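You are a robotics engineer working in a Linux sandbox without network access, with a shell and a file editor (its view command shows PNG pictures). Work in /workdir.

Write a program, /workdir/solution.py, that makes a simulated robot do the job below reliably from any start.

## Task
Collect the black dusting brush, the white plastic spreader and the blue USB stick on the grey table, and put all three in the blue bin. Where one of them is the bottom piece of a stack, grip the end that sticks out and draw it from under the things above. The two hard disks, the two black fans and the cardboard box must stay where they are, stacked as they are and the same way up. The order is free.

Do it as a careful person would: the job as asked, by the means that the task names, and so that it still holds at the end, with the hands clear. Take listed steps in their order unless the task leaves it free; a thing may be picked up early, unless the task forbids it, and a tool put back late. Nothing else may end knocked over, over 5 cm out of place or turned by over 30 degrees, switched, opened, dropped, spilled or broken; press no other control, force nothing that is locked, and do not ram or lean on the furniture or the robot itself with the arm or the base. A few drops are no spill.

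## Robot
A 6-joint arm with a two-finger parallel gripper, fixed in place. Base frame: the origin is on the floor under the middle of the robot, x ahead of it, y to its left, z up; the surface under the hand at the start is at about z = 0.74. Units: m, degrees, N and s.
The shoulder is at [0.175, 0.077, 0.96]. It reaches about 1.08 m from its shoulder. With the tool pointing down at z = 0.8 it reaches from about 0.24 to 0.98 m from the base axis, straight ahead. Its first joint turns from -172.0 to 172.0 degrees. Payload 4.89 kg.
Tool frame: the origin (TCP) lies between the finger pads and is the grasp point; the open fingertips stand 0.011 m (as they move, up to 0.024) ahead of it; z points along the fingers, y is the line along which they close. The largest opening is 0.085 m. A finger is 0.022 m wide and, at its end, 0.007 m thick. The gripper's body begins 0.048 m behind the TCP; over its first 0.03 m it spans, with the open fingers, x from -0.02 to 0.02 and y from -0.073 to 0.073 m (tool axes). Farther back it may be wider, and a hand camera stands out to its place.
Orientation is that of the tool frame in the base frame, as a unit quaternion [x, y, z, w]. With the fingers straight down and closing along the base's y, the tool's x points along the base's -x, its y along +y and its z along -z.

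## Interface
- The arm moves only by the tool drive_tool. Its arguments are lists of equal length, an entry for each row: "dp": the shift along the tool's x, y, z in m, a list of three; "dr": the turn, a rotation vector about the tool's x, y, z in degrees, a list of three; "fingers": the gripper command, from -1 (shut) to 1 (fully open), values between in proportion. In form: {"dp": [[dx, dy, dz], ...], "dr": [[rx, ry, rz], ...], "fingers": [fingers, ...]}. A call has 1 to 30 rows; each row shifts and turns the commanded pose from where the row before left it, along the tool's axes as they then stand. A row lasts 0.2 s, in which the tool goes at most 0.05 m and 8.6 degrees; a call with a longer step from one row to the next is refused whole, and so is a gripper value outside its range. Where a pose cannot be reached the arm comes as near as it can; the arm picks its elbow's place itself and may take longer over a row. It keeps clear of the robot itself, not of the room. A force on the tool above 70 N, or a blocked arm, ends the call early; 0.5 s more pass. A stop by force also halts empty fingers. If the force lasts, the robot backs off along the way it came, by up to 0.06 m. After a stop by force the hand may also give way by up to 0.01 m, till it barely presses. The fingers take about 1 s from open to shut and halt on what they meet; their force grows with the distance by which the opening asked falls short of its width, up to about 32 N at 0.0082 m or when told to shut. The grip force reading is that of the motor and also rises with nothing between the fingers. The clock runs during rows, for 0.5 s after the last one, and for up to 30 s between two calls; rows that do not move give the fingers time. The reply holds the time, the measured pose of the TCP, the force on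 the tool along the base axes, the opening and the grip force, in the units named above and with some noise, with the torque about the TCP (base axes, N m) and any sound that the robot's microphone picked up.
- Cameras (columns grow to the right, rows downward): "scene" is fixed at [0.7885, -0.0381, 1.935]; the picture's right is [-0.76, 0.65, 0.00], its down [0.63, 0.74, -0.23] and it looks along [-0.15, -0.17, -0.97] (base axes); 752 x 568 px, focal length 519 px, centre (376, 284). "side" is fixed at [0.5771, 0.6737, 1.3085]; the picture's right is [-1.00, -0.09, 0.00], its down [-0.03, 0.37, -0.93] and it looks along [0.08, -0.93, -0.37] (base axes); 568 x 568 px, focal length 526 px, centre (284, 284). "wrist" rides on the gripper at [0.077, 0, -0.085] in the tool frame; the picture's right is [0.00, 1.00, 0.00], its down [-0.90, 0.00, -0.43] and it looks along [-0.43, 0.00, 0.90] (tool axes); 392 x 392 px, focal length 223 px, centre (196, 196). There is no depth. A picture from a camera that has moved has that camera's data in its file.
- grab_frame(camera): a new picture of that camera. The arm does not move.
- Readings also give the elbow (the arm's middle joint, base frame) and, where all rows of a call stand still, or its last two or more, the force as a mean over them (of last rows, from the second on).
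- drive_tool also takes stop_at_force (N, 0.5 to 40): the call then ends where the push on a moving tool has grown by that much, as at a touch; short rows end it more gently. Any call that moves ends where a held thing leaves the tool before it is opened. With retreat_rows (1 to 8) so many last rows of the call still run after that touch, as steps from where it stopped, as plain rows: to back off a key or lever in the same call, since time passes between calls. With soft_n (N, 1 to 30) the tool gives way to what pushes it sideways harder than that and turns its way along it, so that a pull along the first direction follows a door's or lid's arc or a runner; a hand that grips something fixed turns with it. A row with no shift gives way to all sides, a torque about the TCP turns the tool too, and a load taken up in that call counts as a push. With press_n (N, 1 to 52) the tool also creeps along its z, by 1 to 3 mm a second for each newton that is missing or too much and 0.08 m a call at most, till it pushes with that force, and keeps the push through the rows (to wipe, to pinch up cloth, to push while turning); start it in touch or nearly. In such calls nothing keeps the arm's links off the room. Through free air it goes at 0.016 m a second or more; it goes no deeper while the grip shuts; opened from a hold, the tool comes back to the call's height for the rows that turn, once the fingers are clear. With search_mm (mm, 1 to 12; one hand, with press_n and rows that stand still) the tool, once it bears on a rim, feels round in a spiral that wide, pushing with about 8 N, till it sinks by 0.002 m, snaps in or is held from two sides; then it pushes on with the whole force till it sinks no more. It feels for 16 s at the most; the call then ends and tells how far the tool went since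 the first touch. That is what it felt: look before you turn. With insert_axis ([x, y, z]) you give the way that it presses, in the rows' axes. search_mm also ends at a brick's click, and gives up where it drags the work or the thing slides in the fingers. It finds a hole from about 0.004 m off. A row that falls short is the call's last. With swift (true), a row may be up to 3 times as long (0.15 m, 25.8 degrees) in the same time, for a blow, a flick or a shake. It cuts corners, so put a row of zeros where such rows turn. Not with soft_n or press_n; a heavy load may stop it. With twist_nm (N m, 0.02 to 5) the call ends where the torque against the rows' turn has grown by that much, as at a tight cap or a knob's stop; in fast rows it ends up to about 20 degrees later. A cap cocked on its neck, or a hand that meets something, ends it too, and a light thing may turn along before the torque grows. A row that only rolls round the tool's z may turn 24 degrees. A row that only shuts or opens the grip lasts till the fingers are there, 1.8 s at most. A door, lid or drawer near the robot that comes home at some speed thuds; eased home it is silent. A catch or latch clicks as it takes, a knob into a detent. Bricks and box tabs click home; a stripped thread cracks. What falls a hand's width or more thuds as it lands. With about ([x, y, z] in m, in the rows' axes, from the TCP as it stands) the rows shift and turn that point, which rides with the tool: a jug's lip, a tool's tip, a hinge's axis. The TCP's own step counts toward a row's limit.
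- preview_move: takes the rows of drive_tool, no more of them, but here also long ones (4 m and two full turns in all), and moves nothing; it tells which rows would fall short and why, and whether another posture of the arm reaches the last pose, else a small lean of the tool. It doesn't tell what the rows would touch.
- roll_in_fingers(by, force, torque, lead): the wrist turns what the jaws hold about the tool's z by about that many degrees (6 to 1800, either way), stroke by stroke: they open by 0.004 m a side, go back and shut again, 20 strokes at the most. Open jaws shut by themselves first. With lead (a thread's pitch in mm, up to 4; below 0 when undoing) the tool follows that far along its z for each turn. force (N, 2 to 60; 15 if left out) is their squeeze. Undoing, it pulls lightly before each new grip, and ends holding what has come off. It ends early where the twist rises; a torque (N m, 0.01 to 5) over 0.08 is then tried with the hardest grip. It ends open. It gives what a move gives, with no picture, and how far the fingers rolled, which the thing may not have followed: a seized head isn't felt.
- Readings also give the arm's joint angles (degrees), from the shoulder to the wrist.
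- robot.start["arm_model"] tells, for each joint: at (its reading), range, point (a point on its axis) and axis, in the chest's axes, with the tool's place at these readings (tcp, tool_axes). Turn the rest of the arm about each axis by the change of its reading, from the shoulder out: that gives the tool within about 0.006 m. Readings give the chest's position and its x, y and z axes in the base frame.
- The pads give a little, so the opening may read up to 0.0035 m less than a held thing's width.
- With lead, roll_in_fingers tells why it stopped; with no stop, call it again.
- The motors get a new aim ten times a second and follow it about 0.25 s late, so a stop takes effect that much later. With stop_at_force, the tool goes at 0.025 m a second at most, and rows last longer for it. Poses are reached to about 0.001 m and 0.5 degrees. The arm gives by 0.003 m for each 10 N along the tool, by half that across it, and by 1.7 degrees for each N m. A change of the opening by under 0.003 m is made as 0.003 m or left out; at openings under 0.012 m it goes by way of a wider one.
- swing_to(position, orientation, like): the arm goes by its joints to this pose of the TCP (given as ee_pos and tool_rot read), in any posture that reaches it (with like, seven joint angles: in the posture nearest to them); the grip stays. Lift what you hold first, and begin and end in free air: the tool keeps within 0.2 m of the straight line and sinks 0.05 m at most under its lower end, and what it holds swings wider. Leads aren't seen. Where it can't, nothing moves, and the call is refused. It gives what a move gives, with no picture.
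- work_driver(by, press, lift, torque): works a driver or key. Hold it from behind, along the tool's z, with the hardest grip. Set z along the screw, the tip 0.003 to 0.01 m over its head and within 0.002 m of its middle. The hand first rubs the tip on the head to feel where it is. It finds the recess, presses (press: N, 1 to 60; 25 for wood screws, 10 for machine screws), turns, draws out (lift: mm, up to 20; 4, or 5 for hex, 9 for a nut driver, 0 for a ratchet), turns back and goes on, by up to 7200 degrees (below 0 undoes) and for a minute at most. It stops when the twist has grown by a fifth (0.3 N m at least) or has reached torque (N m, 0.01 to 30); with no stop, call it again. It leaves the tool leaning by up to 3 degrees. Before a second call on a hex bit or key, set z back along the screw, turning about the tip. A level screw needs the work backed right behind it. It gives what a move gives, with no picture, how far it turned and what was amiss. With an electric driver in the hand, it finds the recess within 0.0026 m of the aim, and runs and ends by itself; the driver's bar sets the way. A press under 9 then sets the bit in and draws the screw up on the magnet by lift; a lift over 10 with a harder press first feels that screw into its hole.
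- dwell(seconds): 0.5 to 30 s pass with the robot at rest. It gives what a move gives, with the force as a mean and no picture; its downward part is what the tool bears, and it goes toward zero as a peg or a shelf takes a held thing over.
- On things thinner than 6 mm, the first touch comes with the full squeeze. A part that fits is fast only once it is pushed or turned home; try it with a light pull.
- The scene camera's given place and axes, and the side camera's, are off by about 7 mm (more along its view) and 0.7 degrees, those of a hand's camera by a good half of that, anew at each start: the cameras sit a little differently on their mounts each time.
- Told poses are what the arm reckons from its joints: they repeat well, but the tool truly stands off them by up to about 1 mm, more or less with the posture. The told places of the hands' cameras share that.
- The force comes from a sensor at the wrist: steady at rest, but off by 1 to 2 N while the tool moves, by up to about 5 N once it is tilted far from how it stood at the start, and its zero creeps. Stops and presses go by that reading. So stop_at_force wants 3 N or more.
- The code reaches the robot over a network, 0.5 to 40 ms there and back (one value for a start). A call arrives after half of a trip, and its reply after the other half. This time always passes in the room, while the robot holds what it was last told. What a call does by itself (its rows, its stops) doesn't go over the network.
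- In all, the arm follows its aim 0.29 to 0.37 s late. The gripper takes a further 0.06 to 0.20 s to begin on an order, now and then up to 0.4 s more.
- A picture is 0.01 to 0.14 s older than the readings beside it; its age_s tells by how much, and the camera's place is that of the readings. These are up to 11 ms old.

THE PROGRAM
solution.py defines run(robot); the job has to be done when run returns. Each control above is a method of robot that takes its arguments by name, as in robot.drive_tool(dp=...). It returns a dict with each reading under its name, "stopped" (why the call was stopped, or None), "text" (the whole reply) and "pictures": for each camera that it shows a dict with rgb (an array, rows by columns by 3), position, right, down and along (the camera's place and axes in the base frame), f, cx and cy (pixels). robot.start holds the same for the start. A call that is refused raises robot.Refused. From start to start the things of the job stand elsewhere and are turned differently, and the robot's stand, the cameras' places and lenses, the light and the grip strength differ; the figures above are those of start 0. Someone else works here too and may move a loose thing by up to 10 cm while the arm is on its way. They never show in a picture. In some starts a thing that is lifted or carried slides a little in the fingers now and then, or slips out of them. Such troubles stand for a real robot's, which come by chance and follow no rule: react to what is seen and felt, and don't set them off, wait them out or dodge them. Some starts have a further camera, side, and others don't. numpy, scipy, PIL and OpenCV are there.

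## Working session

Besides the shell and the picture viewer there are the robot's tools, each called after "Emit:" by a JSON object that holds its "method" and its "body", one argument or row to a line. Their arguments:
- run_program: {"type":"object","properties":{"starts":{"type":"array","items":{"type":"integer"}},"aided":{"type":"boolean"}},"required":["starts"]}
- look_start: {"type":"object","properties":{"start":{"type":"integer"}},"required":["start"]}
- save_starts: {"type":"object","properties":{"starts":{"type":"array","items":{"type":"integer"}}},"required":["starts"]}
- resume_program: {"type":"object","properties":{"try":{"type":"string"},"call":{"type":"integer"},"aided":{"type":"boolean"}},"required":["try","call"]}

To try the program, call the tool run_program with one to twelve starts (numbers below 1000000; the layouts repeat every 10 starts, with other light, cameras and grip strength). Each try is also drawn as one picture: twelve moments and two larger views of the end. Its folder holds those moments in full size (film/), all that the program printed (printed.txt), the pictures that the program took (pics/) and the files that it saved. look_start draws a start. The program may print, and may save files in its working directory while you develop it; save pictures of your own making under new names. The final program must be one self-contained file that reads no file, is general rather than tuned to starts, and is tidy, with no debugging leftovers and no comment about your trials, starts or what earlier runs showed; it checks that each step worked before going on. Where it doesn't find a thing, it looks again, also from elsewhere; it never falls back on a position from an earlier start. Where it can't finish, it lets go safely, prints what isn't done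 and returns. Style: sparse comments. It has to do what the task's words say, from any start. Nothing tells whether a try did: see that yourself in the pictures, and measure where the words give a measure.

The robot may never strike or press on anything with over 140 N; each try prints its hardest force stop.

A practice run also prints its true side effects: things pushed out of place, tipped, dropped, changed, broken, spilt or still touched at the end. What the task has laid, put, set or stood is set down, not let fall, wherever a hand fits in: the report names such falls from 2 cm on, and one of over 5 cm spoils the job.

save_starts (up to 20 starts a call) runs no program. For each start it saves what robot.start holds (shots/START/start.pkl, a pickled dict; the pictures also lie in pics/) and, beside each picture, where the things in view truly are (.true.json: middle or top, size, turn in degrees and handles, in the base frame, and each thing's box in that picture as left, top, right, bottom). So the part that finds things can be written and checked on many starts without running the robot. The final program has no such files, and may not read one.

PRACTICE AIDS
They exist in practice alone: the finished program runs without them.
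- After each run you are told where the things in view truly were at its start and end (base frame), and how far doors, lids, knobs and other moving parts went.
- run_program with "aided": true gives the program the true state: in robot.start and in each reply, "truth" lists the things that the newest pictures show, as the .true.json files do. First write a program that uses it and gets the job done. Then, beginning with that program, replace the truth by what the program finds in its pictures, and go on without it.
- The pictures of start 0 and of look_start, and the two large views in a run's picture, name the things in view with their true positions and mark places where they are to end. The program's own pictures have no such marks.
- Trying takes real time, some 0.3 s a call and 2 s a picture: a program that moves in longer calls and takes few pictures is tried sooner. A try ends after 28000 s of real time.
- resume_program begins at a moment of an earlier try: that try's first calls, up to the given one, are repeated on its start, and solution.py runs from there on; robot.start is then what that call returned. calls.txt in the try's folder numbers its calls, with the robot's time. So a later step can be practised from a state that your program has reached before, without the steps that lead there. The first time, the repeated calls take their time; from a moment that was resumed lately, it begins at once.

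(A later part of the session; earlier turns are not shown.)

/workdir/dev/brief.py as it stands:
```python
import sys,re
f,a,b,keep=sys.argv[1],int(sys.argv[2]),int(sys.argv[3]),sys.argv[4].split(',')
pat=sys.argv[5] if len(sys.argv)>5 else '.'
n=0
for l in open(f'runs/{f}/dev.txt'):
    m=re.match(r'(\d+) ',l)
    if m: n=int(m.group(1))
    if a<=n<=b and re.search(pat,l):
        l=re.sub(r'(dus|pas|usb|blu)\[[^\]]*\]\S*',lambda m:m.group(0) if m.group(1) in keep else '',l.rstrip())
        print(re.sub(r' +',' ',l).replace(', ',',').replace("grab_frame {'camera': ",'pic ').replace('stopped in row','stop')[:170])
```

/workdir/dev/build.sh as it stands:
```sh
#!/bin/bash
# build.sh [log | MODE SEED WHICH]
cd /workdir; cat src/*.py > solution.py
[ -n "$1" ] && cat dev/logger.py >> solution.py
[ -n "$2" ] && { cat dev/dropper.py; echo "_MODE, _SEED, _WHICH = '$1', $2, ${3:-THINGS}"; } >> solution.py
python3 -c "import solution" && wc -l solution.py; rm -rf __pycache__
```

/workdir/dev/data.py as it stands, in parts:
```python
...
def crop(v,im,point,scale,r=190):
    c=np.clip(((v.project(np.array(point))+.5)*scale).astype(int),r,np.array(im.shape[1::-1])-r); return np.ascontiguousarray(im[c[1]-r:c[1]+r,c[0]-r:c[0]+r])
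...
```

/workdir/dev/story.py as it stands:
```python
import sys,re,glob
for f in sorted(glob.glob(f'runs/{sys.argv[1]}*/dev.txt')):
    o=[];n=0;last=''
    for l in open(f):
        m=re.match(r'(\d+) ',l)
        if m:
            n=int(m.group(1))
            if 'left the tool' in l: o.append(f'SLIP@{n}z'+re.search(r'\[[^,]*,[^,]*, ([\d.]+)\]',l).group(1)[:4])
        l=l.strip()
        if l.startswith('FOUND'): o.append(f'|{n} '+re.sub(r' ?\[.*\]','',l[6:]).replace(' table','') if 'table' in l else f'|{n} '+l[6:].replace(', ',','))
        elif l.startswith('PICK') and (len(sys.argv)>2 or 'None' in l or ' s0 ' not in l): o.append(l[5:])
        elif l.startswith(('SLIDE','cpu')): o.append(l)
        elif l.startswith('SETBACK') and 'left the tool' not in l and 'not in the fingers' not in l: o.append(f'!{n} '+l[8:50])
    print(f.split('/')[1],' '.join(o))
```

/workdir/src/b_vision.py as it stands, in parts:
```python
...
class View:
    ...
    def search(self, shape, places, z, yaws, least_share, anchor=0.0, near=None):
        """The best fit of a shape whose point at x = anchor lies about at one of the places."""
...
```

Emit:
{"method": "run_program", "body": {
  "starts": [55,53,54],
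  "aided": true
}}

```text
start 55: the program ran to its end; ended at 394 s after 151 calls; force stops 0; side effects: none; picture: runs/021_start55/film.png
truly, at the start (base frame, m): dusting brush middle [0.728, -0.432, 0.744], turned -135.0 degrees; blue spares bin middle [0.914, -0.016, 0.802], turned -172.0 degrees; paste spreader middle [0.565, -0.255, 0.743], turned -135.0 degrees; usb stick middle [0.439, -0.523, 0.744], turned -135.0 degrees; white-tagged hard disk middle [0.637, -0.523, 0.779], turned -135.0 degrees; yellow-tagged hard disk middle [0.636, -0.523, 0.753], turned -135.0 degrees; large case fan middle [0.509, -0.311, 0.753], turned -135.0 degrees; small case fan middle [0.509, -0.311, 0.776], turned -135.0 degrees; boxed dvd drive middle [0.354, -0.608, 0.767], turned -135.0 degrees
truly, at the end (base frame, m): dusting brush middle [0.92, 0.007, 0.755], turned 132.0 degrees; blue spares bin middle [0.92, -0.015, 0.802], turned -172.0 degrees; paste spreader middle [0.95, -0.077, 0.746], turned -38.0 degrees; usb stick middle [0.95, -0.025, 0.748], turned 124.0 degrees; white-tagged hard disk middle [0.637, -0.523, 0.779], turned -135.0 degrees; yellow-tagged hard disk middle [0.636, -0.523, 0.753], turned -135.0 degrees; large case fan middle [0.508, -0.312, 0.752], turned -135.0 degrees; small case fan middle [0.508, -0.313, 0.775], turned -135.0 degrees; boxed dvd drive middle [0.354, -0.608, 0.767], turned -135.0 degrees; computer mouse middle [0.636, -0.071, 0.759], turned -135.0 degrees
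truly, parts that move: small fan rotor turns from 0 (shut) to 360 (open) degrees: 0 at the start, 0 to 0 on the way, 0 at the end; large fan rotor turns from 0 (shut) to 360 (open) degrees: 0 at the start, 0 to 0 on the way, 0 at the end
USB stick: it is no longer between the fingers
USB stick: dropped
spreader: it is not in the fingers
dusting brush: it is not in the fingers
Done: all three lie in the bin.

start 53: the program ran to its end; ended at 279 s after 125 calls; force stops 0; side effects: none; picture: runs/021_start53/film.png
truly, at the start (base frame, m): dusting brush middle [0.763, -0.397, 0.744], turned -135.0 degrees; blue spares bin middle [0.929, 0.03, 0.802], turned -94.0 degrees; paste spreader middle [0.601, -0.22, 0.743], turned -135.0 degrees; usb stick middle [0.474, -0.488, 0.744], turned -135.0 degrees; white-tagged hard disk middle [0.672, -0.488, 0.779], turned -135.0 degrees; yellow-tagged hard disk middle [0.671, -0.487, 0.753], turned -135.0 degrees; large case fan middle [0.544, -0.276, 0.753], turned -135.0 degrees; small case fan middle [0.544, -0.276, 0.776], turned -135.0 degrees; boxed dvd drive middle [0.389, -0.573, 0.767], turned -135.0 degrees; small fan rotor middle [0.544, -0.276, 0.777], turned to 0.0 degrees (shut 0.0, open 360.0); large fan rotor middle [0.544, -0.276, 0.754], turned to 0.0 degrees (shut 0.0, open 360.0)
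truly, at the end (base frame, m): dusting brush middle [0.908, 0.031, 0.748], turned 142.0 degrees; blue spares bin middle [0.931, 0.031, 0.802], turned -94.0 degrees; paste spreader middle [0.884, 0.013, 0.746], turned 142.0 degrees; usb stick middle [0.964, 0.059, 0.748], turned -139.0 degrees; white-tagged hard disk middle [0.672, -0.488, 0.779], turned -135.0 degrees; yellow-tagged hard disk middle [0.671, -0.487, 0.753], turned -135.0 degrees; large case fan middle [0.543, -0.278, 0.752], turned -136.0 degrees; small case fan middle [0.543, -0.279, 0.775], turned -136.0 degrees; boxed dvd drive middle [0.389, -0.573, 0.767], turned -135.0 degrees; computer mouse middle [0.672, -0.035, 0.759], turned -135.0 degrees
truly, parts that move: small fan rotor turns from 0 (shut) to 360 (open) degrees: 0 at the start, 0 to 0 on the way, -0 at the end; large fan rotor turns from 0 (shut) to 360 (open) degrees: 0 at the start, 0 to 0.1 on the way, -0 at the end
USB stick: it is not in the fingers
USB stick: it is not in the fingers
USB stick: it is not in the fingers
dusting brush: it is not in the fingers
Done: all three lie in the bin.

start 54: the program ran to its end; ended at 232 s after 95 calls; force stops 0; side effects: none; picture: runs/021_start54/film.png
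truly, at the start (base frame, m): dusting brush middle [0.728, -0.432, 0.744], turned -135.0 degrees; blue spares bin middle [0.967, 0.022, 0.802], turned 14.0 degrees; paste spreader middle [0.565, -0.255, 0.743], turned -135.0 degrees; usb stick middle [0.439, -0.523, 0.744], turned -135.0 degrees; white-tagged hard disk middle [0.637, -0.523, 0.779], turned -135.0 degrees; yellow-tagged hard disk middle [0.636, -0.523, 0.753], turned -135.0 degrees; large case fan middle [0.509, -0.311, 0.753], turned -135.0 degrees; small case fan middle [0.509, -0.311, 0.776], turned -135.0 degrees; boxed dvd drive middle [0.354, -0.608, 0.767], turned -135.0 degrees; small fan rotor middle [0.509, -0.311, 0.777], turned to 0.0 degrees (shut 0.0, open 360.0); computer mouse middle [0.636, -0.071, 0.759], turned -135.0 degrees; large fan rotor middle [0.509, -0.311, 0.754], turned to 0.0 degrees (shut 0.0, open 360.0)
truly, at the end (base frame, m): dusting brush middle [0.969, 0.03, 0.756], turned 137.0 degrees; blue spares bin middle [0.967, 0.022, 0.802], turned 14.0 degrees; paste spreader middle [0.971, 0.079, 0.746], turned 143.0 degrees; usb stick middle [0.991, 0.029, 0.748], turned -161.0 degrees; white-tagged hard disk middle [0.637, -0.523, 0.779], turned -135.0 degrees; yellow-tagged hard disk middle [0.636, -0.523, 0.753], turned -135.0 degrees; large case fan middle [0.509, -0.313, 0.752], turned -135.0 degrees; small case fan middle [0.507, -0.313, 0.775], turned -135.0 degrees; boxed dvd drive middle [0.354, -0.608, 0.767], turned -135.0 degrees; computer mouse middle [0.636, -0.071, 0.759], turned -135.0 degrees
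truly, parts that move: small fan rotor turns from 0 (shut) to 360 (open) degrees: 0 at the start, 0 to 0 on the way, 0 at the end; large fan rotor turns from 0 (shut) to 360 (open) degrees: 0 at the start, 0 to 0.1 on the way, 0.1 at the end
USB stick: dropped
Done: all three lie in the bin.
```

```bash
cd /workdir && python3 dev/story.py 021_; grep -h -B3 "SETBACK DROP" runs/021_*/dev.txt | grep -o "usb\[[^ ]* [^ ]* [^ ]*"; python3 dev/brief.py 021_start53 12 62 usb '^[0-9]+ [0-9]|held' | cut -c1-130 | grep -E "held|left|rows 1 " | head -40
```

```text
021_start53 |6 USB SLIP@16z0.93 |19 USB SLIP@29z0.93 |32 USB SLIP@42z0.93 |45 USB 0.002 h180 p32 s-12 o0.034 d0.000 c11.6 |63 USB BIN [-26,-24] 42  laid |65 spr |86 spr BIN [47,21] -35  laid |88 dus SLIP@100z0.93 |103 dus |122 dus BIN [25,0] -34  laid cpu 21
021_start54 |6 USB !24 DROP !24 dropped |27 USB |45 USB BIN [2,23] -88  laid |47 spr |69 spr BIN [-55,17] -140  laid |71 dus |92 dus BIN [-7,7] -145  laid cpu 16
021_start55 |5 USB !9 it is no longer between the fingers |13 USB !29 DROP !29 dropped |34 USB |53 USB BIN [-15,-17] 48  laid |55 spr SLIP@71z0.93 |74 spr BIN [18,23] 5 None SLIDE True |84 spr BIN [29,11] 6 None SLIDE True |94 spr BIN [25,4] 6 -0.017 h0 p8 s35 o0.047 d0.000 c9.5 |112 spr BIN [-65,-23] -136  laid |114 dus SLIP@125z0.90 |129 dus |148 dus BIN [20,-7] 35  laid cpu 45
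usb[0.806, -0.167, 0.744]-28/0
usb[0.806, -0.167, 0.744]-28/0
usb[0.806, -0.167, 0.744]-28/0
usb[0.728, -0.296, 0.744]-8/180
usb[0.728, -0.296, 0.744]-8/180
usb[0.728, -0.296, 0.744]-8/180
14 40.6 rows 1 [0.479,-0.483,0.7663] [0.3,-0.4,0.5] 0.0181 37.8 usb[0.474,-0.488,0.745]-135/0
 held USB [-2,0,6] 0 0
 held USB [-3,1,5] 0 0
16 44.2 rows 9 [0.4895,-0.4732,0.9349] [0.4,0.3,0.1] 0.0 25.3 stop 9: the held thing left the tool; usb[0.484,-0.48,0.745]-135/0
17 46.3 rows 1 [0.4895,-0.4733,0.9348] [0.6,0.2,0.3] 0.0848 0.0 usb[0.484,-0.48,0.744]-135/0
27 65.2 rows 1 [0.4891,-0.4744,0.7665] [0.7,0.9,0.5] 0.0181 37.7 usb[0.485,-0.48,0.745]-133/0
 held USB [-2,1,6] 0 0
 held USB [-2,0,5] 0 0
29 68.7 rows 24 [0.5331,-0.4449,0.9355] [-0.1,0.5,-0.1] 0.0 30.4 stop 3: the held thing left the tool; usb[0.494,-0.476,0.744]-132
30 70.5 rows 1 [0.5333,-0.4447,0.9355] [0.7,0.2,-0.8] 0.0853 0.1 usb[0.494,-0.476,0.744]-132/0
40 89.6 rows 1 [0.5002,-0.4701,0.7669] [0.4,0.5,0.5] 0.0181 38.4 usb[0.495,-0.477,0.745]-131/0
 held USB [-1,1,5] 0 0
 held USB [-1,1,5] 0 0
42 93.5 rows 20 [0.6359,-0.3653,0.9343] [0.2,-0.1,0.5] 0.0 29.2 stop 5: the held thing left the tool; usb[0.587,-0.415,0.744]-166/
43 95.3 rows 1 [0.6359,-0.3652,0.9345] [0.5,0.7,0.2] 0.0853 0.1 usb[0.587,-0.415,0.744]-166/0
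53 115.5 rows 1 [0.5784,-0.4147,0.7669] [0.6,1.8,1.2] 0.0181 38.3 usb[0.59,-0.414,0.745]-177/1
 held USB [-4,0,5] 1 0
 held USB [-4,0,5] 1 0
 held USB [-3,1,5] 7 7
 held USB [-3,0,6] 7 7
 held USB [-3,0,5] 5 7
59 131.1 rows 1 [0.9526,0.0486,0.7749] [0.4,1.1,0.9] 0.0275 0.1 usb[0.959,0.054,0.748]-138/0
61 135.2 rows 1 [0.9525,0.0485,0.9355] [0.8,0.7,0.7] 0.0848 0.1 usb[0.959,0.054,0.748]-138/0
```

```bash
cd /workdir && dev/build.sh log && python3 dev/brief.py 014_start3 64 70 usb '^[0-9]+ ' | cut -c1-140
```

```text
1335 solution.py
64 187.8 rows 1 G [0.9372,0.0353,0.7941] [-0.1,-0.1,-0.2] 0.0 28.6 usb[0.955,0.024,0.748]165/0
65 190.6 rows 16 G [0.9367,0.0353,0.7759] [-0.6,0.1,2.0] 0.0 27.8 stop 12: the force on the tool changed usb[0.955,0.024,0.748]165/0
66 193.1 rows 9 [0.9415,0.0611,0.7691] [0.4,-0.5,-0.5] 0.0 28.3 usb[0.959,0.038,0.753]173/90
67 195.5 rows 9 [0.9412,0.0606,0.9352] [0.2,-0.2,-0.8] 0.0 28.2 usb[0.959,0.038,0.753]173/90
68 197.5 rows 1 [0.9412,0.0606,0.9351] [0.0,0.0,-0.5] 0.0852 0.2 usb[0.959,0.038,0.753]173/90
69 200.7 rows 13 [0.874,0.088,1.0332] [0.6,0.4,0.1] 0.0852 0.1 usb[0.959,0.038,0.753]173/90
70 pic 'wrist'} usb[0.959,0.038,0.753]173/90
```

Emit:
{"method": "resume_program", "body": {
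  "try": "018_start655",
  "call": 19,
  "aided": true
}}

```text
start 655: the program ran to its end; ended at 252 s after 87 calls; force stops 0; side effects: none; picture: runs/022_start655/film.png
truly, at the start (base frame, m): dusting brush middle [0.728, -0.432, 0.744], turned -135.0 degrees; blue spares bin middle [0.914, -0.016, 0.802], turned -172.0 degrees; paste spreader middle [0.565, -0.255, 0.743], turned -135.0 degrees; usb stick middle [0.439, -0.523, 0.744], turned -135.0 degrees; white-tagged hard disk middle [0.637, -0.523, 0.779], turned -135.0 degrees; yellow-tagged hard disk middle [0.636, -0.523, 0.753], turned -135.0 degrees; large case fan middle [0.509, -0.311, 0.753], turned -135.0 degrees; small case fan middle [0.509, -0.311, 0.776], turned -135.0 degrees; boxed dvd drive middle [0.354, -0.608, 0.767], turned -135.0 degrees; computer mouse middle [0.636, -0.071, 0.759], turned -135.0 degrees
truly, at the end (base frame, m): dusting brush middle [0.922, 0.002, 0.748], turned 132.0 degrees; blue spares bin middle [0.913, -0.017, 0.802], turned -172.0 degrees; paste spreader middle [0.93, 0.037, 0.746], turned 133.0 degrees; usb stick middle [0.931, -0.032, 0.753], turned 142.0 degrees; white-tagged hard disk middle [0.637, -0.523, 0.779], turned -135.0 degrees; yellow-tagged hard disk middle [0.636, -0.523, 0.753], turned -135.0 degrees; large case fan middle [0.508, -0.312, 0.752], turned -135.0 degrees; small case fan middle [0.507, -0.313, 0.775], turned -135.0 degrees; boxed dvd drive middle [0.354, -0.608, 0.767], turned -135.0 degrees; computer mouse middle [0.636, -0.071, 0.759], turned -135.0 degrees
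truly, parts that move: small fan rotor turns from 0 (shut) to 360 (open) degrees: 0 at the start, 0 to 0 on the way, 0 at the end; large fan rotor turns from 0 (shut) to 360 (open) degrees: 0 at the start, 0 to 0.1 on the way, 0 at the end
dusting brush: it is not in the fingers
Done: all three lie in the bin.
```

Emit:
{"method": "resume_program", "body": {
  "try": "014_start3",
  "call": 68,
  "aided": true
}}

```text
start 3: the program ran to its end; ended at 371 s after 76 calls; force stops 0; side effects: usb stick was dropped, not set down; usb stick was let fall 15 cm into its place; picture: runs/023_start3/film.png
truly, at the start (base frame, m): dusting brush middle [0.763, -0.397, 0.744], turned -135.0 degrees; blue spares bin middle [0.929, 0.03, 0.802], turned -94.0 degrees; paste spreader middle [0.6, -0.22, 0.743], turned -135.0 degrees; usb stick middle [0.474, -0.488, 0.744], turned -135.0 degrees; white-tagged hard disk middle [0.672, -0.488, 0.779], turned -135.0 degrees; yellow-tagged hard disk middle [0.671, -0.488, 0.753], turned -135.0 degrees; large case fan middle [0.544, -0.276, 0.753], turned -135.0 degrees; small case fan middle [0.544, -0.276, 0.776], turned -135.0 degrees; boxed dvd drive middle [0.389, -0.573, 0.767], turned -135.0 degrees
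truly, at the end (base frame, m): dusting brush middle [0.924, 0.083, 0.748], turned -150.0 degrees; blue spares bin middle [0.944, 0.076, 0.802], turned -100.0 degrees; paste spreader middle [0.977, 0.053, 0.746], turned 26.0 degrees; usb stick middle [0.93, 0.11, 0.753], turned 12.0 degrees; white-tagged hard disk middle [0.672, -0.488, 0.779], turned -135.0 degrees; yellow-tagged hard disk middle [0.671, -0.488, 0.753], turned -135.0 degrees; large case fan middle [0.544, -0.277, 0.752], turned -136.0 degrees; small case fan middle [0.543, -0.278, 0.775], turned -136.0 degrees; boxed dvd drive middle [0.389, -0.573, 0.767], turned -135.0 degrees; computer mouse middle [0.672, -0.035, 0.759], turned -135.0 degrees; small fan rotor middle [0.543, -0.278, 0.776], turned to 0.0 degrees (shut 0.0, open 360.0); large fan rotor middle [0.544, -0.277, 0.753], turned to 0.0 degrees (shut 0.0, open 360.0)
truly, parts that move: small fan rotor turns from 0 (shut) to 360 (open) degrees: 0 at the start, 0 to 0 on the way, 0 at the end; large fan rotor turns from 0 (shut) to 360 (open) degrees: 0 at the start, 0 to 0 on the way, 0 at the end
Done: all three lie in the bin.
```

```bash
cd /workdir && python3 dev/story.py 022_ p;  python3 dev/story.py 023_ p
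```

```text
022_start655 |7 USB EDGE -0.009 h180 p16 s0 o0.04 d0.000 c0.6 |25 USB BIN [-13,-14] 44 EDGE laid |27 spr -0.017 h180 p8 s0 o0.03 d0.040 c0.3 |49 spr BIN [53,-21] 35  laid |51 dus -0.028 h180 p8 s0 o0.043 d0.022 c0.2 SLIP@63z0.93 |66 dus -0.028 h180 p8 s0 o0.043 d0.000 c0.2 |84 dus BIN [17,-11] 34  laid cpu 19
023_start3 |8 USB BIN [-20,32] 6 EDGE 0.0 h90 p24 s12 o0.075 d0.000 c16.5 |26 USB BIN [19,-31] -167 EDGE laid |28 spr -0.017 h180 p0 s0 o0.03 d0.042 c0.0 |49 spr BIN [-34,16] -144  laid |51 dus -0.028 h180 p8 s0 o0.043 d0.018 c0.2 |71 dus BIN [21,-4] 40  laid cpu 16
```

```bash
cd /workdir && python3 dev/story.py 014_start3 | cut -c1-500; python3 - <<'E'
import re
for run,hi in (('014_start3',69),('023_start3',27)):
    last=None
    for l in open(f'runs/{run}/dev.txt'):
        m=re.match(r'(\d+) ',l)
        if not m or int(m[1])>hi: continue
        u=re.search(r'usb\[[^\]]*\]\S*',l); b=re.search(r'blu\[[^\]]*\]\S*',l)
        k=(u and u[0],b and b[0])
        if k!=last and u: print(run,re.sub(r'(dus|pas)\[[^\]]*\]\S*','',l.strip()).replace(', ',',')[:175])
        last=k
E
```

```text
014_start3 |5 USB !18 DROP |23 USB BIN [-16,49] -11 None SLIDE True |33 USB BIN [-16,47] -7 None SLIDE True |42 USB BIN [-15,52] -19 None SLIDE True |51 USB BIN [-15,50] -11 None SLIDE True |60 USB BIN [-15,49] -7 None SLIDE True |104 USB !107 it is no longer between the fingers !126 the arm fell short !140 the arm fell short !154 the arm fell short !168 the arm fell short !182 the arm fell short !196 the arm fell short |198 spr !212 DROP |215 spr BIN [-36,-26] 124 -0.017 -1 p24 s-35 o0.047 d0.0
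014_start3 1 grab_frame {'camera': 'scene'}  blu[0.929,0.03,0.802]-94/0  usb[0.474,-0.488,0.744]-135/0
014_start3 13 36.5 rows 1  [0.4781,-0.482,0.7659] [0.5,1.0,0.4] 0.0179 34.9    blu[0.929,0.03,0.802]-94/0  usb[0.473,-0.488,0.745]-134/0
014_start3 14 37.9 rows 4  [0.4878,-0.4706,0.7666] [0.6,0.5,-0.5] 0.0179 34.6    blu[0.929,0.03,0.802]-94/0  usb[0.483,-0.476,0.745]-134/0
014_start3 15 40.3 rows 9  [0.4888,-0.4699,0.9353] [0.3,0.7,-0.9] 0.0179 35.1    blu[0.929,0.03,0.802]-94/0  usb[0.484,-0.475,0.914]-134/0
014_start3 16 45.4 rows 22  [0.9409,0.0773,0.9322] [0.7,0.4,-0.8] 0.0179 34.4    blu[0.929,0.03,0.802]-94/0  usb[0.937,0.075,0.91]-139/7
014_start3 17 46.4 rows 1  [0.9409,0.0772,0.9322] [0.8,0.5,-0.4] 0.03 0.0    blu[0.929,0.03,0.803]-94/0  usb[0.944,-0.022,0.748]165/0
014_start3 28 78.2 rows 16 G [0.9171,-0.0081,0.772] [0.9,-0.7,-0.5] 0.0 18.1 stopped in row 15: the force on the tool changed   blu[0.929,0.03,0.803]-94/0  usb[0.945,-0.022,0.751]166/10
014_start3 29 80.6 rows 9  [0.9208,0.0162,0.769] [1.9,-2.6,6.7] 0.0 19.1    blu[0.932,0.041,0.802]-95/0  usb[0.947,-0.01,0.75]166/7
014_start3 30 83.0 rows 9  [0.9199,0.0169,0.9318] [0.6,-0.2,-1.1] 0.0 18.8    blu[0.932,0.041,0.803]-95/0  usb[0.947,-0.01,0.748]166/0
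014_start3 37 105.3 rows 16 G [0.9175,0.0033,0.7718] [1.0,-0.3,-0.2] 0.0 28.0 stopped in row 15: the force on the tool changed   blu[0.932,0.041,0.803]-95/0  usb[0.947,-0.01,0.751]166/10
014_start3 38 107.8 rows 9  [0.9219,0.0262,0.7691] [-0.2,-3.8,6.7] 0.0 28.2    blu[0.936,0.053,0.802]-98/0  usb[0.948,-0.001,0.751]157/9
014_start3 39 110.2 rows 9  [0.9217,0.0269,0.9312] [0.9,-0.8,-1.3] 0.0 28.2    blu[0.936,0.053,0.803]-98/0  usb[0.948,-0.002,0.748]157/0
014_start3 46 132.7 rows 16 G [0.921,0.0153,0.7717] [0.7,0.0,-0.5] 0.0 24.7 stopped in row 16: the force on the tool changed   blu[0.936,0.053,0.803]-98/0  usb[0.948,-0.002,0.751]158/10
014_start3 47 135.2 rows 9  [0.9261,0.0386,0.7688] [-0.9,-3.5,5.7] 0.0 27.0    blu[0.94,0.064,0.802]-99/0  usb[0.95,0.012,0.751]163/9
014_start3 48 137.6 rows 9  [0.9252,0.0384,0.931] [0.8,-0.5,-1.1] 0.0 26.7    blu[0.939,0.065,0.803]-99/0  usb[0.951,0.012,0.748]163/0
014_start3 55 161.3 rows 16 G [0.9221,0.0264,0.7721] [0.7,0.2,-1.0] 0.0 25.0 stopped in row 16: the force on the tool changed   blu[0.94,0.065,0.803]-99/0  usb[0.951,0.012,0.751]164/10
014_start3 56 163.7 rows 9  [0.9278,0.0496,0.7688] [0.0,-3.6,7.0] 0.0 25.4    blu[0.944,0.075,0.802]-100/0  usb[0.954,0.024,0.751]165/8
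014_start3 57 166.2 rows 9  [0.9267,0.0516,0.9313] [1.0,-0.5,-1.5] 0.0 25.3    blu[0.944,0.075,0.803]-100/0  usb[0.955,0.024,0.748]165/0
014_start3 66 193.1 rows 9  [0.9415,0.0611,0.7691] [0.4,-0.5,-0.5] 0.0 28.3    blu[0.944,0.075,0.803]-100/0  usb[0.959,0.038,0.753]173/90
023_start3 1 grab_frame {'camera': 'scene'}  blu[0.944,0.075,0.803]-100/0  usb[0.959,0.038,0.753]173/90
023_start3 16 238.1 rows 1  [0.9546,0.0389,0.7662] [1.5,-1.7,1.5] 0.0584 34.3    blu[0.944,0.075,0.803]-100/0  usb[0.955,0.037,0.753]173/90
023_start3 17 240.5 rows 9  [0.9552,0.0402,0.9344] [0.8,-0.6,-1.6] 0.0584 34.4    blu[0.944,0.075,0.803]-100/0  usb[0.955,0.038,0.921]173/90
023_start3 18 246.2 rows 25  [0.9297,0.1038,0.9345] [1.0,0.3,-0.5] 0.0584 34.5    blu[0.944,0.075,0.803]-100/0  usb[0.931,0.107,0.922]6/91
023_start3 20 247.4 rows 3  [0.9301,0.1061,0.9106] [0.9,0.6,0.5] 0.0584 34.5    blu[0.944,0.075,0.803]-100/0  usb[0.931,0.11,0.898]6/91
023_start3 21 254.1 rows 30 G [0.9298,0.1046,0.7695] [0.7,0.5,1.3] 0.0584 34.4 stopped in row 30: the force on the tool changed   blu[0.944,0.075,0.803]-100/0  usb[0.931,0.108,0.757]6/91
023_start3 22 255.3 rows 1  [0.9298,0.1046,0.7694] [0.8,0.6,0.5] 0.0688 0.0    blu[0.944,0.075,0.803]-100/0  usb[0.932,0.108,0.753]6/90
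023_start3 23 257.8 rows 9  [0.9303,0.1044,0.9349] [0.4,0.7,0.0] 0.0688 0.0    blu[0.944,0.075,0.803]-100/0  usb[0.931,0.108,0.753]6/90
```

```bash
cd /workdir && dev/build.sh && cp solution.py old/final_b.py && grep -cE "_Logged|_drop|truth|pickle" solution.py
```

```text
1274 solution.py
0
```

Emit:
{"method": "run_program", "body": {
  "starts": [2040,3151,4262,5373,6484,7595,8606,9717,10828,11939],
  "aided": false
}}

```text
start 2040: the program ran to its end; ended at 302 s after 138 calls; force stops 0; side effects: none; picture: runs/024_start2040/film.png
truly, at the start (base frame, m): dusting brush middle [0.692, -0.467, 0.744], turned -135.0 degrees; blue spares bin middle [0.955, -0.114, 0.802], turned -87.0 degrees; paste spreader middle [0.53, -0.29, 0.743], turned -135.0 degrees; usb stick middle [0.403, -0.559, 0.744], turned -135.0 degrees; white-tagged hard disk middle [0.601, -0.559, 0.779], turned -135.0 degrees; yellow-tagged hard disk middle [0.601, -0.558, 0.753], turned -135.0 degrees; large case fan middle [0.474, -0.346, 0.753], turned -135.0 degrees; small case fan middle [0.474, -0.347, 0.776], turned -135.0 degrees; boxed dvd drive middle [0.318, -0.643, 0.767], turned -135.0 degrees; computer mouse middle [0.601, -0.106, 0.759], turned -135.0 degrees; small fan rotor middle [0.474, -0.347, 0.777], turned to 0.0 degrees (shut 0.0, open 360.0); large fan rotor middle [0.474, -0.346, 0.754], turned to 0.0 degrees (shut 0.0, open 360.0)
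truly, at the end (base frame, m): dusting brush middle [0.932, -0.115, 0.752], turned -142.0 degrees; blue spares bin middle [0.956, -0.114, 0.802], turned -87.0 degrees; paste spreader middle [0.918, -0.126, 0.746], turned 133.0 degrees; usb stick middle [0.993, -0.14, 0.748], turned -53.0 degrees; white-tagged hard disk middle [0.601, -0.559, 0.779], turned -135.0 degrees; yellow-tagged hard disk middle [0.601, -0.558, 0.753], turned -135.0 degrees; large case fan middle [0.474, -0.347, 0.752], turned -136.0 degrees; small case fan middle [0.474, -0.348, 0.775], turned -136.0 degrees; boxed dvd drive middle [0.318, -0.643, 0.767], turned -135.0 degrees; computer mouse middle [0.601, -0.106, 0.759], turned -135.0 degrees
truly, parts that move: small fan rotor turns from 0 (shut) to 360 (open) degrees: 0 at the start, 0 to 0 on the way, 0 at the end; large fan rotor turns from 0 (shut) to 360 (open) degrees: 0 at the start, 0 to 0 on the way, 0 at the end
USB stick: it is not in the fingers
USB stick: it is not in the fingers
USB stick: it is not in the fingers
USB stick: it is not in the fingers
Done: all three lie in the bin.

start 3151: the program ran to its end; ended at 246 s after 112 calls; force stops 0; side effects: none; picture: runs/024_start3151/film.png
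truly, at the start (base frame, m): dusting brush middle [0.763, -0.467, 0.744], turned -135.0 degrees; blue spares bin middle [1.011, -0.114, 0.802], turned 34.0 degrees; paste spreader middle [0.601, -0.29, 0.743], turned -135.0 degrees; usb stick middle [0.474, -0.559, 0.744], turned -135.0 degrees; white-tagged hard disk middle [0.672, -0.559, 0.779], turned -135.0 degrees; yellow-tagged hard disk middle [0.671, -0.558, 0.753], turned -135.0 degrees; large case fan middle [0.544, -0.346, 0.753], turned -135.0 degrees; small case fan middle [0.544, -0.347, 0.776], turned -135.0 degrees; boxed dvd drive middle [0.389, -0.643, 0.767], turned -135.0 degrees; small fan rotor middle [0.544, -0.347, 0.777], turned to 0.0 degrees (shut 0.0, open 360.0); large fan rotor middle [0.544, -0.346, 0.754], turned to 0.0 degrees (shut 0.0, open 360.0)
truly, at the end (base frame, m): dusting brush middle [1.021, -0.126, 0.755], turned -84.0 degrees; blue spares bin middle [1.011, -0.114, 0.802], turned 34.0 degrees; paste spreader middle [1.025, -0.131, 0.746], turned -171.0 degrees; usb stick middle [1.016, -0.093, 0.748], turned -166.0 degrees; white-tagged hard disk middle [0.672, -0.559, 0.779], turned -135.0 degrees; yellow-tagged hard disk middle [0.671, -0.558, 0.753], turned -135.0 degrees; large case fan middle [0.542, -0.348, 0.752], turned -135.0 degrees; small case fan middle [0.542, -0.349, 0.775], turned -135.0 degrees; boxed dvd drive middle [0.389, -0.643, 0.767], turned -135.0 degrees; computer mouse middle [0.672, -0.106, 0.759], turned -135.0 degrees; small fan rotor middle [0.542, -0.349, 0.776], turned to 0.0 degrees (shut 0.0, open 360.0); large fan rotor middle [0.542, -0.348, 0.753], turned to -0.1 degrees (shut 0.0, open 360.0)
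truly, parts that move: small fan rotor turns from 0 (shut) to 360 (open) degrees: 0 at the start, 0 to 0 on the way, 0 at the end; large fan rotor turns from 0 (shut) to 360 (open) degrees: 0 at the start, -0.1 to 0 on the way, -0.1 at the end
USB stick: it is not in the fingers
USB stick: it is not in the fingers
spreader: it is not in the fingers
Done: all three lie in the bin.

start 4262: the program ran to its end; ended at 234 s after 97 calls; force stops 0; side effects: none; picture: runs/024_start4262/film.png
truly, at the start (base frame, m): dusting brush middle [0.692, -0.397, 0.744], turned -135.0 degrees; blue spares bin middle [0.969, -0.132, 0.802], turned -51.0 degrees; paste spreader middle [0.53, -0.22, 0.743], turned -135.0 degrees; usb stick middle [0.403, -0.488, 0.744], turned -135.0 degrees; white-tagged hard disk middle [0.601, -0.488, 0.779], turned -135.0 degrees; yellow-tagged hard disk middle [0.601, -0.488, 0.753], turned -135.0 degrees; large case fan middle [0.474, -0.276, 0.753], turned -135.0 degrees; small case fan middle [0.474, -0.276, 0.776], turned -135.0 degrees; boxed dvd drive middle [0.318, -0.573, 0.767], turned -135.0 degrees
truly, at the end (base frame, m): dusting brush middle [0.98, -0.127, 0.753], turned 72.0 degrees; blue spares bin middle [0.969, -0.132, 0.802], turned -51.0 degrees; paste spreader middle [1.014, -0.129, 0.746], turned 74.0 degrees; usb stick middle [0.953, -0.177, 0.748], turned 125.0 degrees; white-tagged hard disk middle [0.601, -0.488, 0.779], turned -135.0 degrees; yellow-tagged hard disk middle [0.601, -0.488, 0.753], turned -135.0 degrees; large case fan middle [0.472, -0.277, 0.752], turned -135.0 degrees; small case fan middle [0.471, -0.278, 0.775], turned -134.0 degrees; boxed dvd drive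 middle [0.318, -0.573, 0.767], turned -135.0 degrees; computer mouse middle [0.601, -0.035, 0.759], turned -135.0 degrees
truly, parts that move: small fan rotor turns from 0 (shut) to 360 (open) degrees: 0 at the start, 0 to 0 on the way, 0 at the end; large fan rotor turns from 0 (shut) to 360 (open) degrees: 0 at the start, 0 to 0.1 on the way, 0.1 at the end
USB stick: it is no longer between the fingers
USB stick: it is not in the fingers
Done: all three lie in the bin.

start 5373: the program ran to its end; ended at 295 s after 131 calls; force stops 0; side effects: none; picture: runs/024_start5373/film.png
truly, at the start (base frame, m): dusting brush middle [0.763, -0.397, 0.744], turned -135.0 degrees; blue spares bin middle [0.929, 0.03, 0.802], turned -94.0 degrees; paste spreader middle [0.601, -0.22, 0.743], turned -135.0 degrees; usb stick middle [0.474, -0.488, 0.744], turned -135.0 degrees; white-tagged hard disk middle [0.672, -0.488, 0.779], turned -135.0 degrees; yellow-tagged hard disk middle [0.671, -0.487, 0.753], turned -135.0 degrees; large case fan middle [0.544, -0.276, 0.753], turned -135.0 degrees; small case fan middle [0.544, -0.276, 0.776], turned -135.0 degrees; boxed dvd drive middle [0.389, -0.573, 0.767], turned -135.0 degrees; small fan rotor middle [0.544, -0.276, 0.777], turned to 0.0 degrees (shut 0.0, open 360.0); large fan rotor middle [0.544, -0.276, 0.754], turned to 0.0 degrees (shut 0.0, open 360.0)
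truly, at the end (base frame, m): dusting brush middle [0.959, 0.013, 0.748], turned 38.0 degrees; blue spares bin middle [0.929, 0.03, 0.802], turned -94.0 degrees; paste spreader middle [0.881, 0.047, 0.746], turned -151.0 degrees; usb stick middle [0.951, 0.045, 0.748], turned -139.0 degrees; white-tagged hard disk middle [0.672, -0.488, 0.779], turned -135.0 degrees; yellow-tagged hard disk middle [0.671, -0.487, 0.753], turned -135.0 degrees; large case fan middle [0.543, -0.279, 0.752], turned -136.0 degrees; small case fan middle [0.541, -0.281, 0.775], turned -136.0 degrees; boxed dvd drive middle [0.389, -0.573, 0.767], turned -135.0 degrees; computer mouse middle [0.672, -0.035, 0.759], turned -135.0 degrees
truly, parts that move: small fan rotor turns from 0 (shut) to 360 (open) degrees: 0 at the start, 0 to 0 on the way, 0 at the end; large fan rotor turns from 0 (shut) to 360 (open) degrees: 0 at the start, 0 to 0.2 on the way, 0.2 at the end
spreader: it is not in the fingers
dusting brush: it is not in the fingers
dusting brush: it is not in the fingers
dusting brush: it is not in the fingers
dusting brush: it is no longer between the fingers
Done: all three lie in the bin.

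start 6484: the program ran to its end; ended at 174 s after 74 calls; force stops 0; side effects: none; picture: runs/024_start6484/film.png
truly, at the start (base frame, m): dusting brush middle [0.728, -0.432, 0.744], turned -135.0 degrees; blue spares bin middle [0.967, 0.022, 0.802], turned 14.0 degrees; paste spreader middle [0.565, -0.255, 0.743], turned -135.0 degrees; usb stick middle [0.438, -0.523, 0.744], turned -135.0 degrees; white-tagged hard disk middle [0.637, -0.523, 0.779], turned -135.0 degrees; yellow-tagged hard disk middle [0.636, -0.523, 0.753], turned -135.0 degrees; large case fan middle [0.509, -0.311, 0.753], turned -135.0 degrees; small case fan middle [0.509, -0.311, 0.776], turned -135.0 degrees; boxed dvd drive middle [0.354, -0.608, 0.767], turned -135.0 degrees
truly, at the end (base frame, m): dusting brush middle [0.976, 0.002, 0.756], turned -111.0 degrees; blue spares bin middle [0.966, 0.021, 0.802], turned 14.0 degrees; paste spreader middle [0.971, 0.077, 0.746], turned 144.0 degrees; usb stick middle [0.99, 0.027, 0.748], turned -161.0 degrees; white-tagged hard disk middle [0.637, -0.523, 0.779], turned -135.0 degrees; yellow-tagged hard disk middle [0.636, -0.523, 0.753], turned -135.0 degrees; large case fan middle [0.509, -0.313, 0.752], turned -135.0 degrees; small case fan middle [0.508, -0.313, 0.775], turned -135.0 degrees; boxed dvd drive middle [0.354, -0.608, 0.767], turned -135.0 degrees; computer mouse middle [0.636, -0.071, 0.759], turned -135.0 degrees
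truly, parts that move: small fan rotor turns from 0 (shut) to 360 (open) degrees: 0 at the start, 0 to 0 on the way, -0 at the end; large fan rotor turns from 0 (shut) to 360 (open) degrees: 0 at the start, 0 to 0.1 on the way, 0.1 at the end
Done: all three lie in the bin.

start 7595: the program ran to its end; ended at 211 s after 87 calls; force stops 0; side effects: none; picture: runs/024_start7595/film.png
truly, at the start (base frame, m): dusting brush middle [0.728, -0.432, 0.744], turned -135.0 degrees; blue spares bin middle [0.914, -0.016, 0.802], turned -172.0 degrees; paste spreader middle [0.565, -0.255, 0.743], turned -135.0 degrees; usb stick middle [0.439, -0.523, 0.744], turned -135.0 degrees; white-tagged hard disk middle [0.637, -0.523, 0.779], turned -135.0 degrees; yellow-tagged hard disk middle [0.636, -0.523, 0.753], turned -135.0 degrees; large case fan middle [0.509, -0.311, 0.753], turned -135.0 degrees; small case fan middle [0.509, -0.311, 0.776], turned -135.0 degrees; boxed dvd drive middle [0.354, -0.608, 0.767], turned -135.0 degrees
truly, at the end (base frame, m): dusting brush middle [0.911, -0.004, 0.755], turned 130.0 degrees; blue spares bin middle [0.913, -0.017, 0.802], turned -172.0 degrees; paste spreader middle [0.928, 0.036, 0.746], turned 132.0 degrees; usb stick middle [0.93, -0.037, 0.748], turned 142.0 degrees; white-tagged hard disk middle [0.637, -0.523, 0.779], turned -135.0 degrees; yellow-tagged hard disk middle [0.636, -0.523, 0.753], turned -135.0 degrees; large case fan middle [0.508, -0.311, 0.752], turned -135.0 degrees; small case fan middle [0.508, -0.312, 0.775], turned -135.0 degrees; boxed dvd drive middle [0.354, -0.608, 0.767], turned -135.0 degrees; computer mouse middle [0.636, -0.071, 0.759], turned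 -135.0 degrees
truly, parts that move: small fan rotor turns from 0 (shut) to 360 (open) degrees: 0 at the start, 0 to 0 on the way, 0 at the end; large fan rotor turns from 0 (shut) to 360 (open) degrees: 0 at the start, -0.1 to 0 on the way, -0.1 at the end
USB stick: it is not in the fingers
Done: all three lie in the bin.

start 8606: the program ran to its end; ended at 170 s after 71 calls; force stops 0; side effects: none; picture: runs/024_start8606/film.png
truly, at the start (base frame, m): dusting brush middle [0.728, -0.432, 0.744], turned -135.0 degrees; blue spares bin middle [0.902, 0.062, 0.802], turned -119.0 degrees; paste spreader middle [0.565, -0.255, 0.743], turned -135.0 degrees; usb stick middle [0.439, -0.523, 0.744], turned -135.0 degrees; white-tagged hard disk middle [0.637, -0.523, 0.779], turned -135.0 degrees; yellow-tagged hard disk middle [0.636, -0.523, 0.753], turned -135.0 degrees; large case fan middle [0.509, -0.311, 0.753], turned -135.0 degrees; small case fan middle [0.509, -0.311, 0.776], turned -135.0 degrees; boxed dvd drive middle [0.354, -0.608, 0.767], turned -135.0 degrees; small fan rotor middle [0.509, -0.311, 0.777], turned to 0.0 degrees (shut 0.0, open 360.0); large fan rotor middle [0.509, -0.311, 0.754], turned to 0.0 degrees (shut 0.0, open 360.0)
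truly, at the end (base frame, m): dusting brush middle [0.926, 0.055, 0.756], turned -62.0 degrees; blue spares bin middle [0.902, 0.062, 0.802], turned -119.0 degrees; paste spreader middle [0.853, 0.07, 0.746], turned 112.0 degrees; usb stick middle [0.924, 0.07, 0.748], turned -159.0 degrees; white-tagged hard disk middle [0.637, -0.523, 0.779], turned -135.0 degrees; yellow-tagged hard disk middle [0.636, -0.523, 0.753], turned -135.0 degrees; large case fan middle [0.508, -0.312, 0.752], turned -135.0 degrees; small case fan middle [0.507, -0.313, 0.775], turned -135.0 degrees; boxed dvd drive middle [0.354, -0.608, 0.767], turned -135.0 degrees; computer mouse middle [0.636, -0.071, 0.759], turned -135.0 degrees
truly, parts that move: small fan rotor turns from 0 (shut) to 360 (open) degrees: 0 at the start, 0 to 0 on the way, 0 at the end; large fan rotor turns from 0 (shut) to 360 (open) degrees: 0 at the start, -0.3 to 0 on the way, -0.3 at the end
Done: all three lie in the bin.

start 9717: the program ran to its end; ended at 199 s after 87 calls; force stops 0; side effects: none; picture: runs/024_start9717/film.png
truly, at the start (base frame, m): dusting brush middle [0.763, -0.397, 0.744], turned -135.0 degrees; blue spares bin middle [1.022, -0.124, 0.802], turned -50.0 degrees; paste spreader middle [0.6, -0.22, 0.743], turned -135.0 degrees; usb stick middle [0.474, -0.488, 0.744], turned -135.0 degrees; white-tagged hard disk middle [0.672, -0.488, 0.779], turned -135.0 degrees; yellow-tagged hard disk middle [0.671, -0.488, 0.753], turned -135.0 degrees; large case fan middle [0.544, -0.276, 0.753], turned -135.0 degrees; small case fan middle [0.544, -0.276, 0.776], turned -135.0 degrees; boxed dvd drive middle [0.389, -0.573, 0.767], turned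 -135.0 degrees; computer mouse middle [0.672, -0.035, 0.759], turned -135.0 degrees
truly, at the end (base frame, m): dusting brush middle [1.038, -0.12, 0.756], turned 70.0 degrees; blue spares bin middle [1.022, -0.123, 0.802], turned -50.0 degrees; paste spreader middle [0.997, -0.178, 0.746], turned -172.0 degrees; usb stick middle [1.033, -0.134, 0.748], turned 139.0 degrees; white-tagged hard disk middle [0.672, -0.488, 0.779], turned -135.0 degrees; yellow-tagged hard disk middle [0.671, -0.488, 0.753], turned -135.0 degrees; large case fan middle [0.544, -0.277, 0.752], turned -135.0 degrees; small case fan middle [0.543, -0.278, 0.775], turned -135.0 degrees; boxed dvd drive middle [0.389, -0.573, 0.767], turned -135.0 degrees; computer mouse middle [0.672, -0.035, 0.759], turned -135.0 degrees; small fan rotor middle [0.543, -0.278, 0.776], turned to 0.0 degrees (shut 0.0, open 360.0); large fan rotor middle [0.544, -0.277, 0.753], turned to -0.0 degrees (shut 0.0, open 360.0)
truly, parts that move: small fan rotor turns from 0 (shut) to 360 (open) degrees: 0 at the start, 0 to 0 on the way, 0 at the end; large fan rotor turns from 0 (shut) to 360 (open) degrees: 0 at the start, 0 to 0 on the way, -0 at the end
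Done: all three lie in the bin.

start 10828: the program ran to its end; ended at 266 s after 118 calls; force stops 0; side effects: none; picture: runs/024_start10828/film.png
truly, at the start (base frame, m): dusting brush middle [0.786, 0.303, 0.744], turned -45.0 degrees; blue spares bin middle [0.583, 0.685, 0.802], turned 113.0 degrees; paste spreader middle [0.609, 0.141, 0.743], turned -45.0 degrees; usb stick middle [0.877, 0.014, 0.744], turned -45.0 degrees; white-tagged hard disk middle [0.877, 0.212, 0.779], turned -45.0 degrees; yellow-tagged hard disk middle [0.876, 0.212, 0.753], turned -45.0 degrees; large case fan middle [0.665, 0.085, 0.753], turned -45.0 degrees; small case fan middle [0.665, 0.085, 0.776], turned -45.0 degrees; boxed dvd drive middle [0.962, -0.071, 0.767], turned -45.0 degrees; small fan rotor middle [0.665, 0.085, 0.777], turned to 0.0 degrees (shut 0.0, open 360.0); large fan rotor middle [0.665, 0.085, 0.754], turned to 0.0 degrees (shut 0.0, open 360.0)
truly, at the end (base frame, m): dusting brush middle [0.608, 0.696, 0.748], turned -11.0 degrees; blue spares bin middle [0.583, 0.685, 0.802], turned 113.0 degrees; paste spreader middle [0.608, 0.721, 0.746], turned -9.0 degrees; usb stick middle [0.539, 0.675, 0.753], turned -22.0 degrees; white-tagged hard disk middle [0.877, 0.212, 0.779], turned -45.0 degrees; yellow-tagged hard disk middle [0.876, 0.212, 0.753], turned -45.0 degrees; large case fan middle [0.665, 0.084, 0.752], turned -45.0 degrees; small case fan middle [0.666, 0.084, 0.775], turned -45.0 degrees; boxed dvd drive middle [0.962, -0.071, 0.767], turned -45.0 degrees; small fan rotor middle [0.666, 0.084, 0.776], turned to 0.0 degrees (shut 0.0, open 360.0); large fan rotor middle [0.665, 0.084, 0.753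], turned to -0.0 degrees (shut 0.0, open 360.0)
truly, parts that move: small fan rotor turns from 0 (shut) to 360 (open) degrees: 0 at the start, 0 to 0 on the way, 0 at the end; large fan rotor turns from 0 (shut) to 360 (open) degrees: 0 at the start, 0 to 0 on the way, -0 at the end
USB stick: it is not in the fingers
USB stick: it is not in the fingers
dusting brush: it is not in the fingers
Done: all three lie in the bin.

start 11939: the program ran to its end; ended at 154 s after 72 calls; force stops 0; side effects: none; picture: runs/024_start11939/film.png
truly, at the start (base frame, m): dusting brush middle [0.692, -0.467, 0.744], turned -135.0 degrees; blue spares bin middle [0.871, -0.313, 0.802], turned 174.0 degrees; paste spreader middle [0.53, -0.29, 0.743], turned -135.0 degrees; usb stick middle [0.403, -0.559, 0.744], turned -135.0 degrees; white-tagged hard disk middle [0.601, -0.559, 0.779], turned -135.0 degrees; yellow-tagged hard disk middle [0.601, -0.558, 0.753], turned -135.0 degrees; large case fan middle [0.474, -0.346, 0.753], turned -135.0 degrees; small case fan middle [0.474, -0.347, 0.776], turned -135.0 degrees; boxed dvd drive middle [0.318, -0.643, 0.767], turned -135.0 degrees; small fan rotor middle [0.474, -0.347, 0.777], turned to 0.0 degrees (shut 0.0, open 360.0); large fan rotor middle [0.474, -0.346, 0.754], turned to 0.0 degrees (shut 0.0, open 360.0); computer mouse middle [0.601, -0.106, 0.759], turned -135.0 degrees
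truly, at the end (base frame, m): dusting brush middle [0.875, -0.288, 0.752], turned -133.0 degrees; blue spares bin middle [0.87, -0.312, 0.802], turned 174.0 degrees; paste spreader middle [0.882, -0.372, 0.746], turned -136.0 degrees; usb stick middle [0.893, -0.316, 0.748], turned 178.0 degrees; white-tagged hard disk middle [0.601, -0.559, 0.779], turned -135.0 degrees; yellow-tagged hard disk middle [0.601, -0.558, 0.753], turned -135.0 degrees; large case fan middle [0.472, -0.348, 0.752], turned -135.0 degrees; small case fan middle [0.472, -0.349, 0.775], turned -135.0 degrees; boxed dvd drive middle [0.318, -0.643, 0.767], turned -135.0 degrees; computer mouse middle [0.601, -0.106, 0.759], turned -135.0 degrees; small fan rotor middle [0.472, -0.349, 0.776], turned to -0.0 degrees (shut 0.0, open 360.0); large fan rotor middle [0.472, -0.348, 0.753], turned to 0.1 degrees (shut 0.0, open 360.0)
truly, parts that move: small fan rotor turns from 0 (shut) to 360 (open) degrees: 0 at the start, 0 to 0 on the way, -0 at the end; large fan rotor turns from 0 (shut) to 360 (open) degrees: 0 at the start, 0 to 0.1 on the way, 0.1 at the end
Done: all three lie in the bin.
```

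```bash
cd /workdir && python3 - <<'E'
import numpy as np,glob
from PIL import Image,ImageDraw
E={2040:[(.956,-.114,-87),(.932,-.115,.752,-142),(.918,-.126,.746,133),(.993,-.14,.748,-53)],
3151:[(1.011,-.114,34),(1.021,-.126,.755,-84),(1.025,-.131,.746,-171),(1.016,-.093,.748,-166)],
4262:[(.969,-.132,-51),(.98,-.127,.753,72),(1.014,-.129,.746,74),(.953,-.177,.748,125)],
5373:[(.929,.03,-94),(.959,.013,.748,38),(.881,.047,.746,-151),(.951,.045,.748,-139)],
6484:[(.966,.021,14),(.976,.002,.756,-111),(.971,.077,.746,144),(.99,.027,.748,-161)],
7595:[(.913,-.017,-172),(.911,-.004,.755,130),(.928,.036,.746,132),(.93,-.037,.748,142)],
8606:[(.902,.062,-119),(.926,.055,.756,-62),(.853,.07,.746,112),(.924,.07,.748,-159)],
9717:[(1.022,-.123,-50),(1.038,-.12,.756,70),(.997,-.178,.746,-172),(1.033,-.134,.748,139)],
10828:[(.583,.685,113),(.608,.696,.748,-11),(.608,.721,.746,-9),(.539,.675,.753,-22)],
11939:[(.87,-.312,174),(.875,-.288,.752,-133),(.882,-.372,.746,-136),(.893,-.316,.748,178)]}
W=Image.new('RGB',(1500,600))
for k,(n,(b,*ts)) in enumerate(E.items()):
    o=[]
    for (x,y,z,a),h in zip(ts,(.0775,.041,.029)):
        ends=(complex(x,y)+np.array([-h,h])*np.exp(1j*np.radians(a))-complex(*b[:2]))*np.exp(-1j*np.radians(b[2]-90))
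        o.append(round(1e3*min((.104-abs(ends.real)).min(),(.068-abs(ends.imag)).min())))
    print(n,'ends inside the walls by (mm): brush, spreader, stick',o)
    im=Image.open(f'runs/024_start{n}/film.png').convert('RGB').crop((760,600,1160,1000)).resize((300,300))
    ImageDraw.Draw(im).text((4,286),str(n),fill=(255,255,255)); W.paste(im,(k%5*300,k//5*300))
W.save('/tmp/m.png')
E
cat runs/024_*/printed.txt | sort | uniq -c; grep -l "not in the fingers" runs/024_*/printed.txt | wc -l; cmp solution.py runs/024_start2040/solution.py && echo "solution.py is the tried one"
```

```text
2040 ends inside the walls by (mm): brush, spreader, stick [16, 27, 16]
3151 ends inside the walls by (mm): brush, spreader, stick [20, 29, 25]
4262 ends inside the walls by (mm): brush, spreader, stick [23, 18, 14]
5373 ends inside the walls by (mm): brush, spreader, stick [1, 21, 31]
6484 ends inside the walls by (mm): brush, spreader, stick [18, 19, 14]
7595 ends inside the walls by (mm): brush, spreader, stick [25, 20, 34]
8606 ends inside the walls by (mm): brush, spreader, stick [15, 25, 28]
9717 ends inside the walls by (mm): brush, spreader, stick [21, 15, 24]
10828 ends inside the walls by (mm): brush, spreader, stick [12, 23, 39]
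11939 ends inside the walls by (mm): brush, spreader, stick [18, 14, 16]
     10 Done: all three lie in the bin.
      1 USB stick: it is no longer between the fingers
     10 USB stick: it is not in the fingers
      1 dusting brush: it is no longer between the fingers
      4 dusting brush: it is not in the fingers
      2 spreader: it is not in the fingers
6
solution.py is the tried one
```

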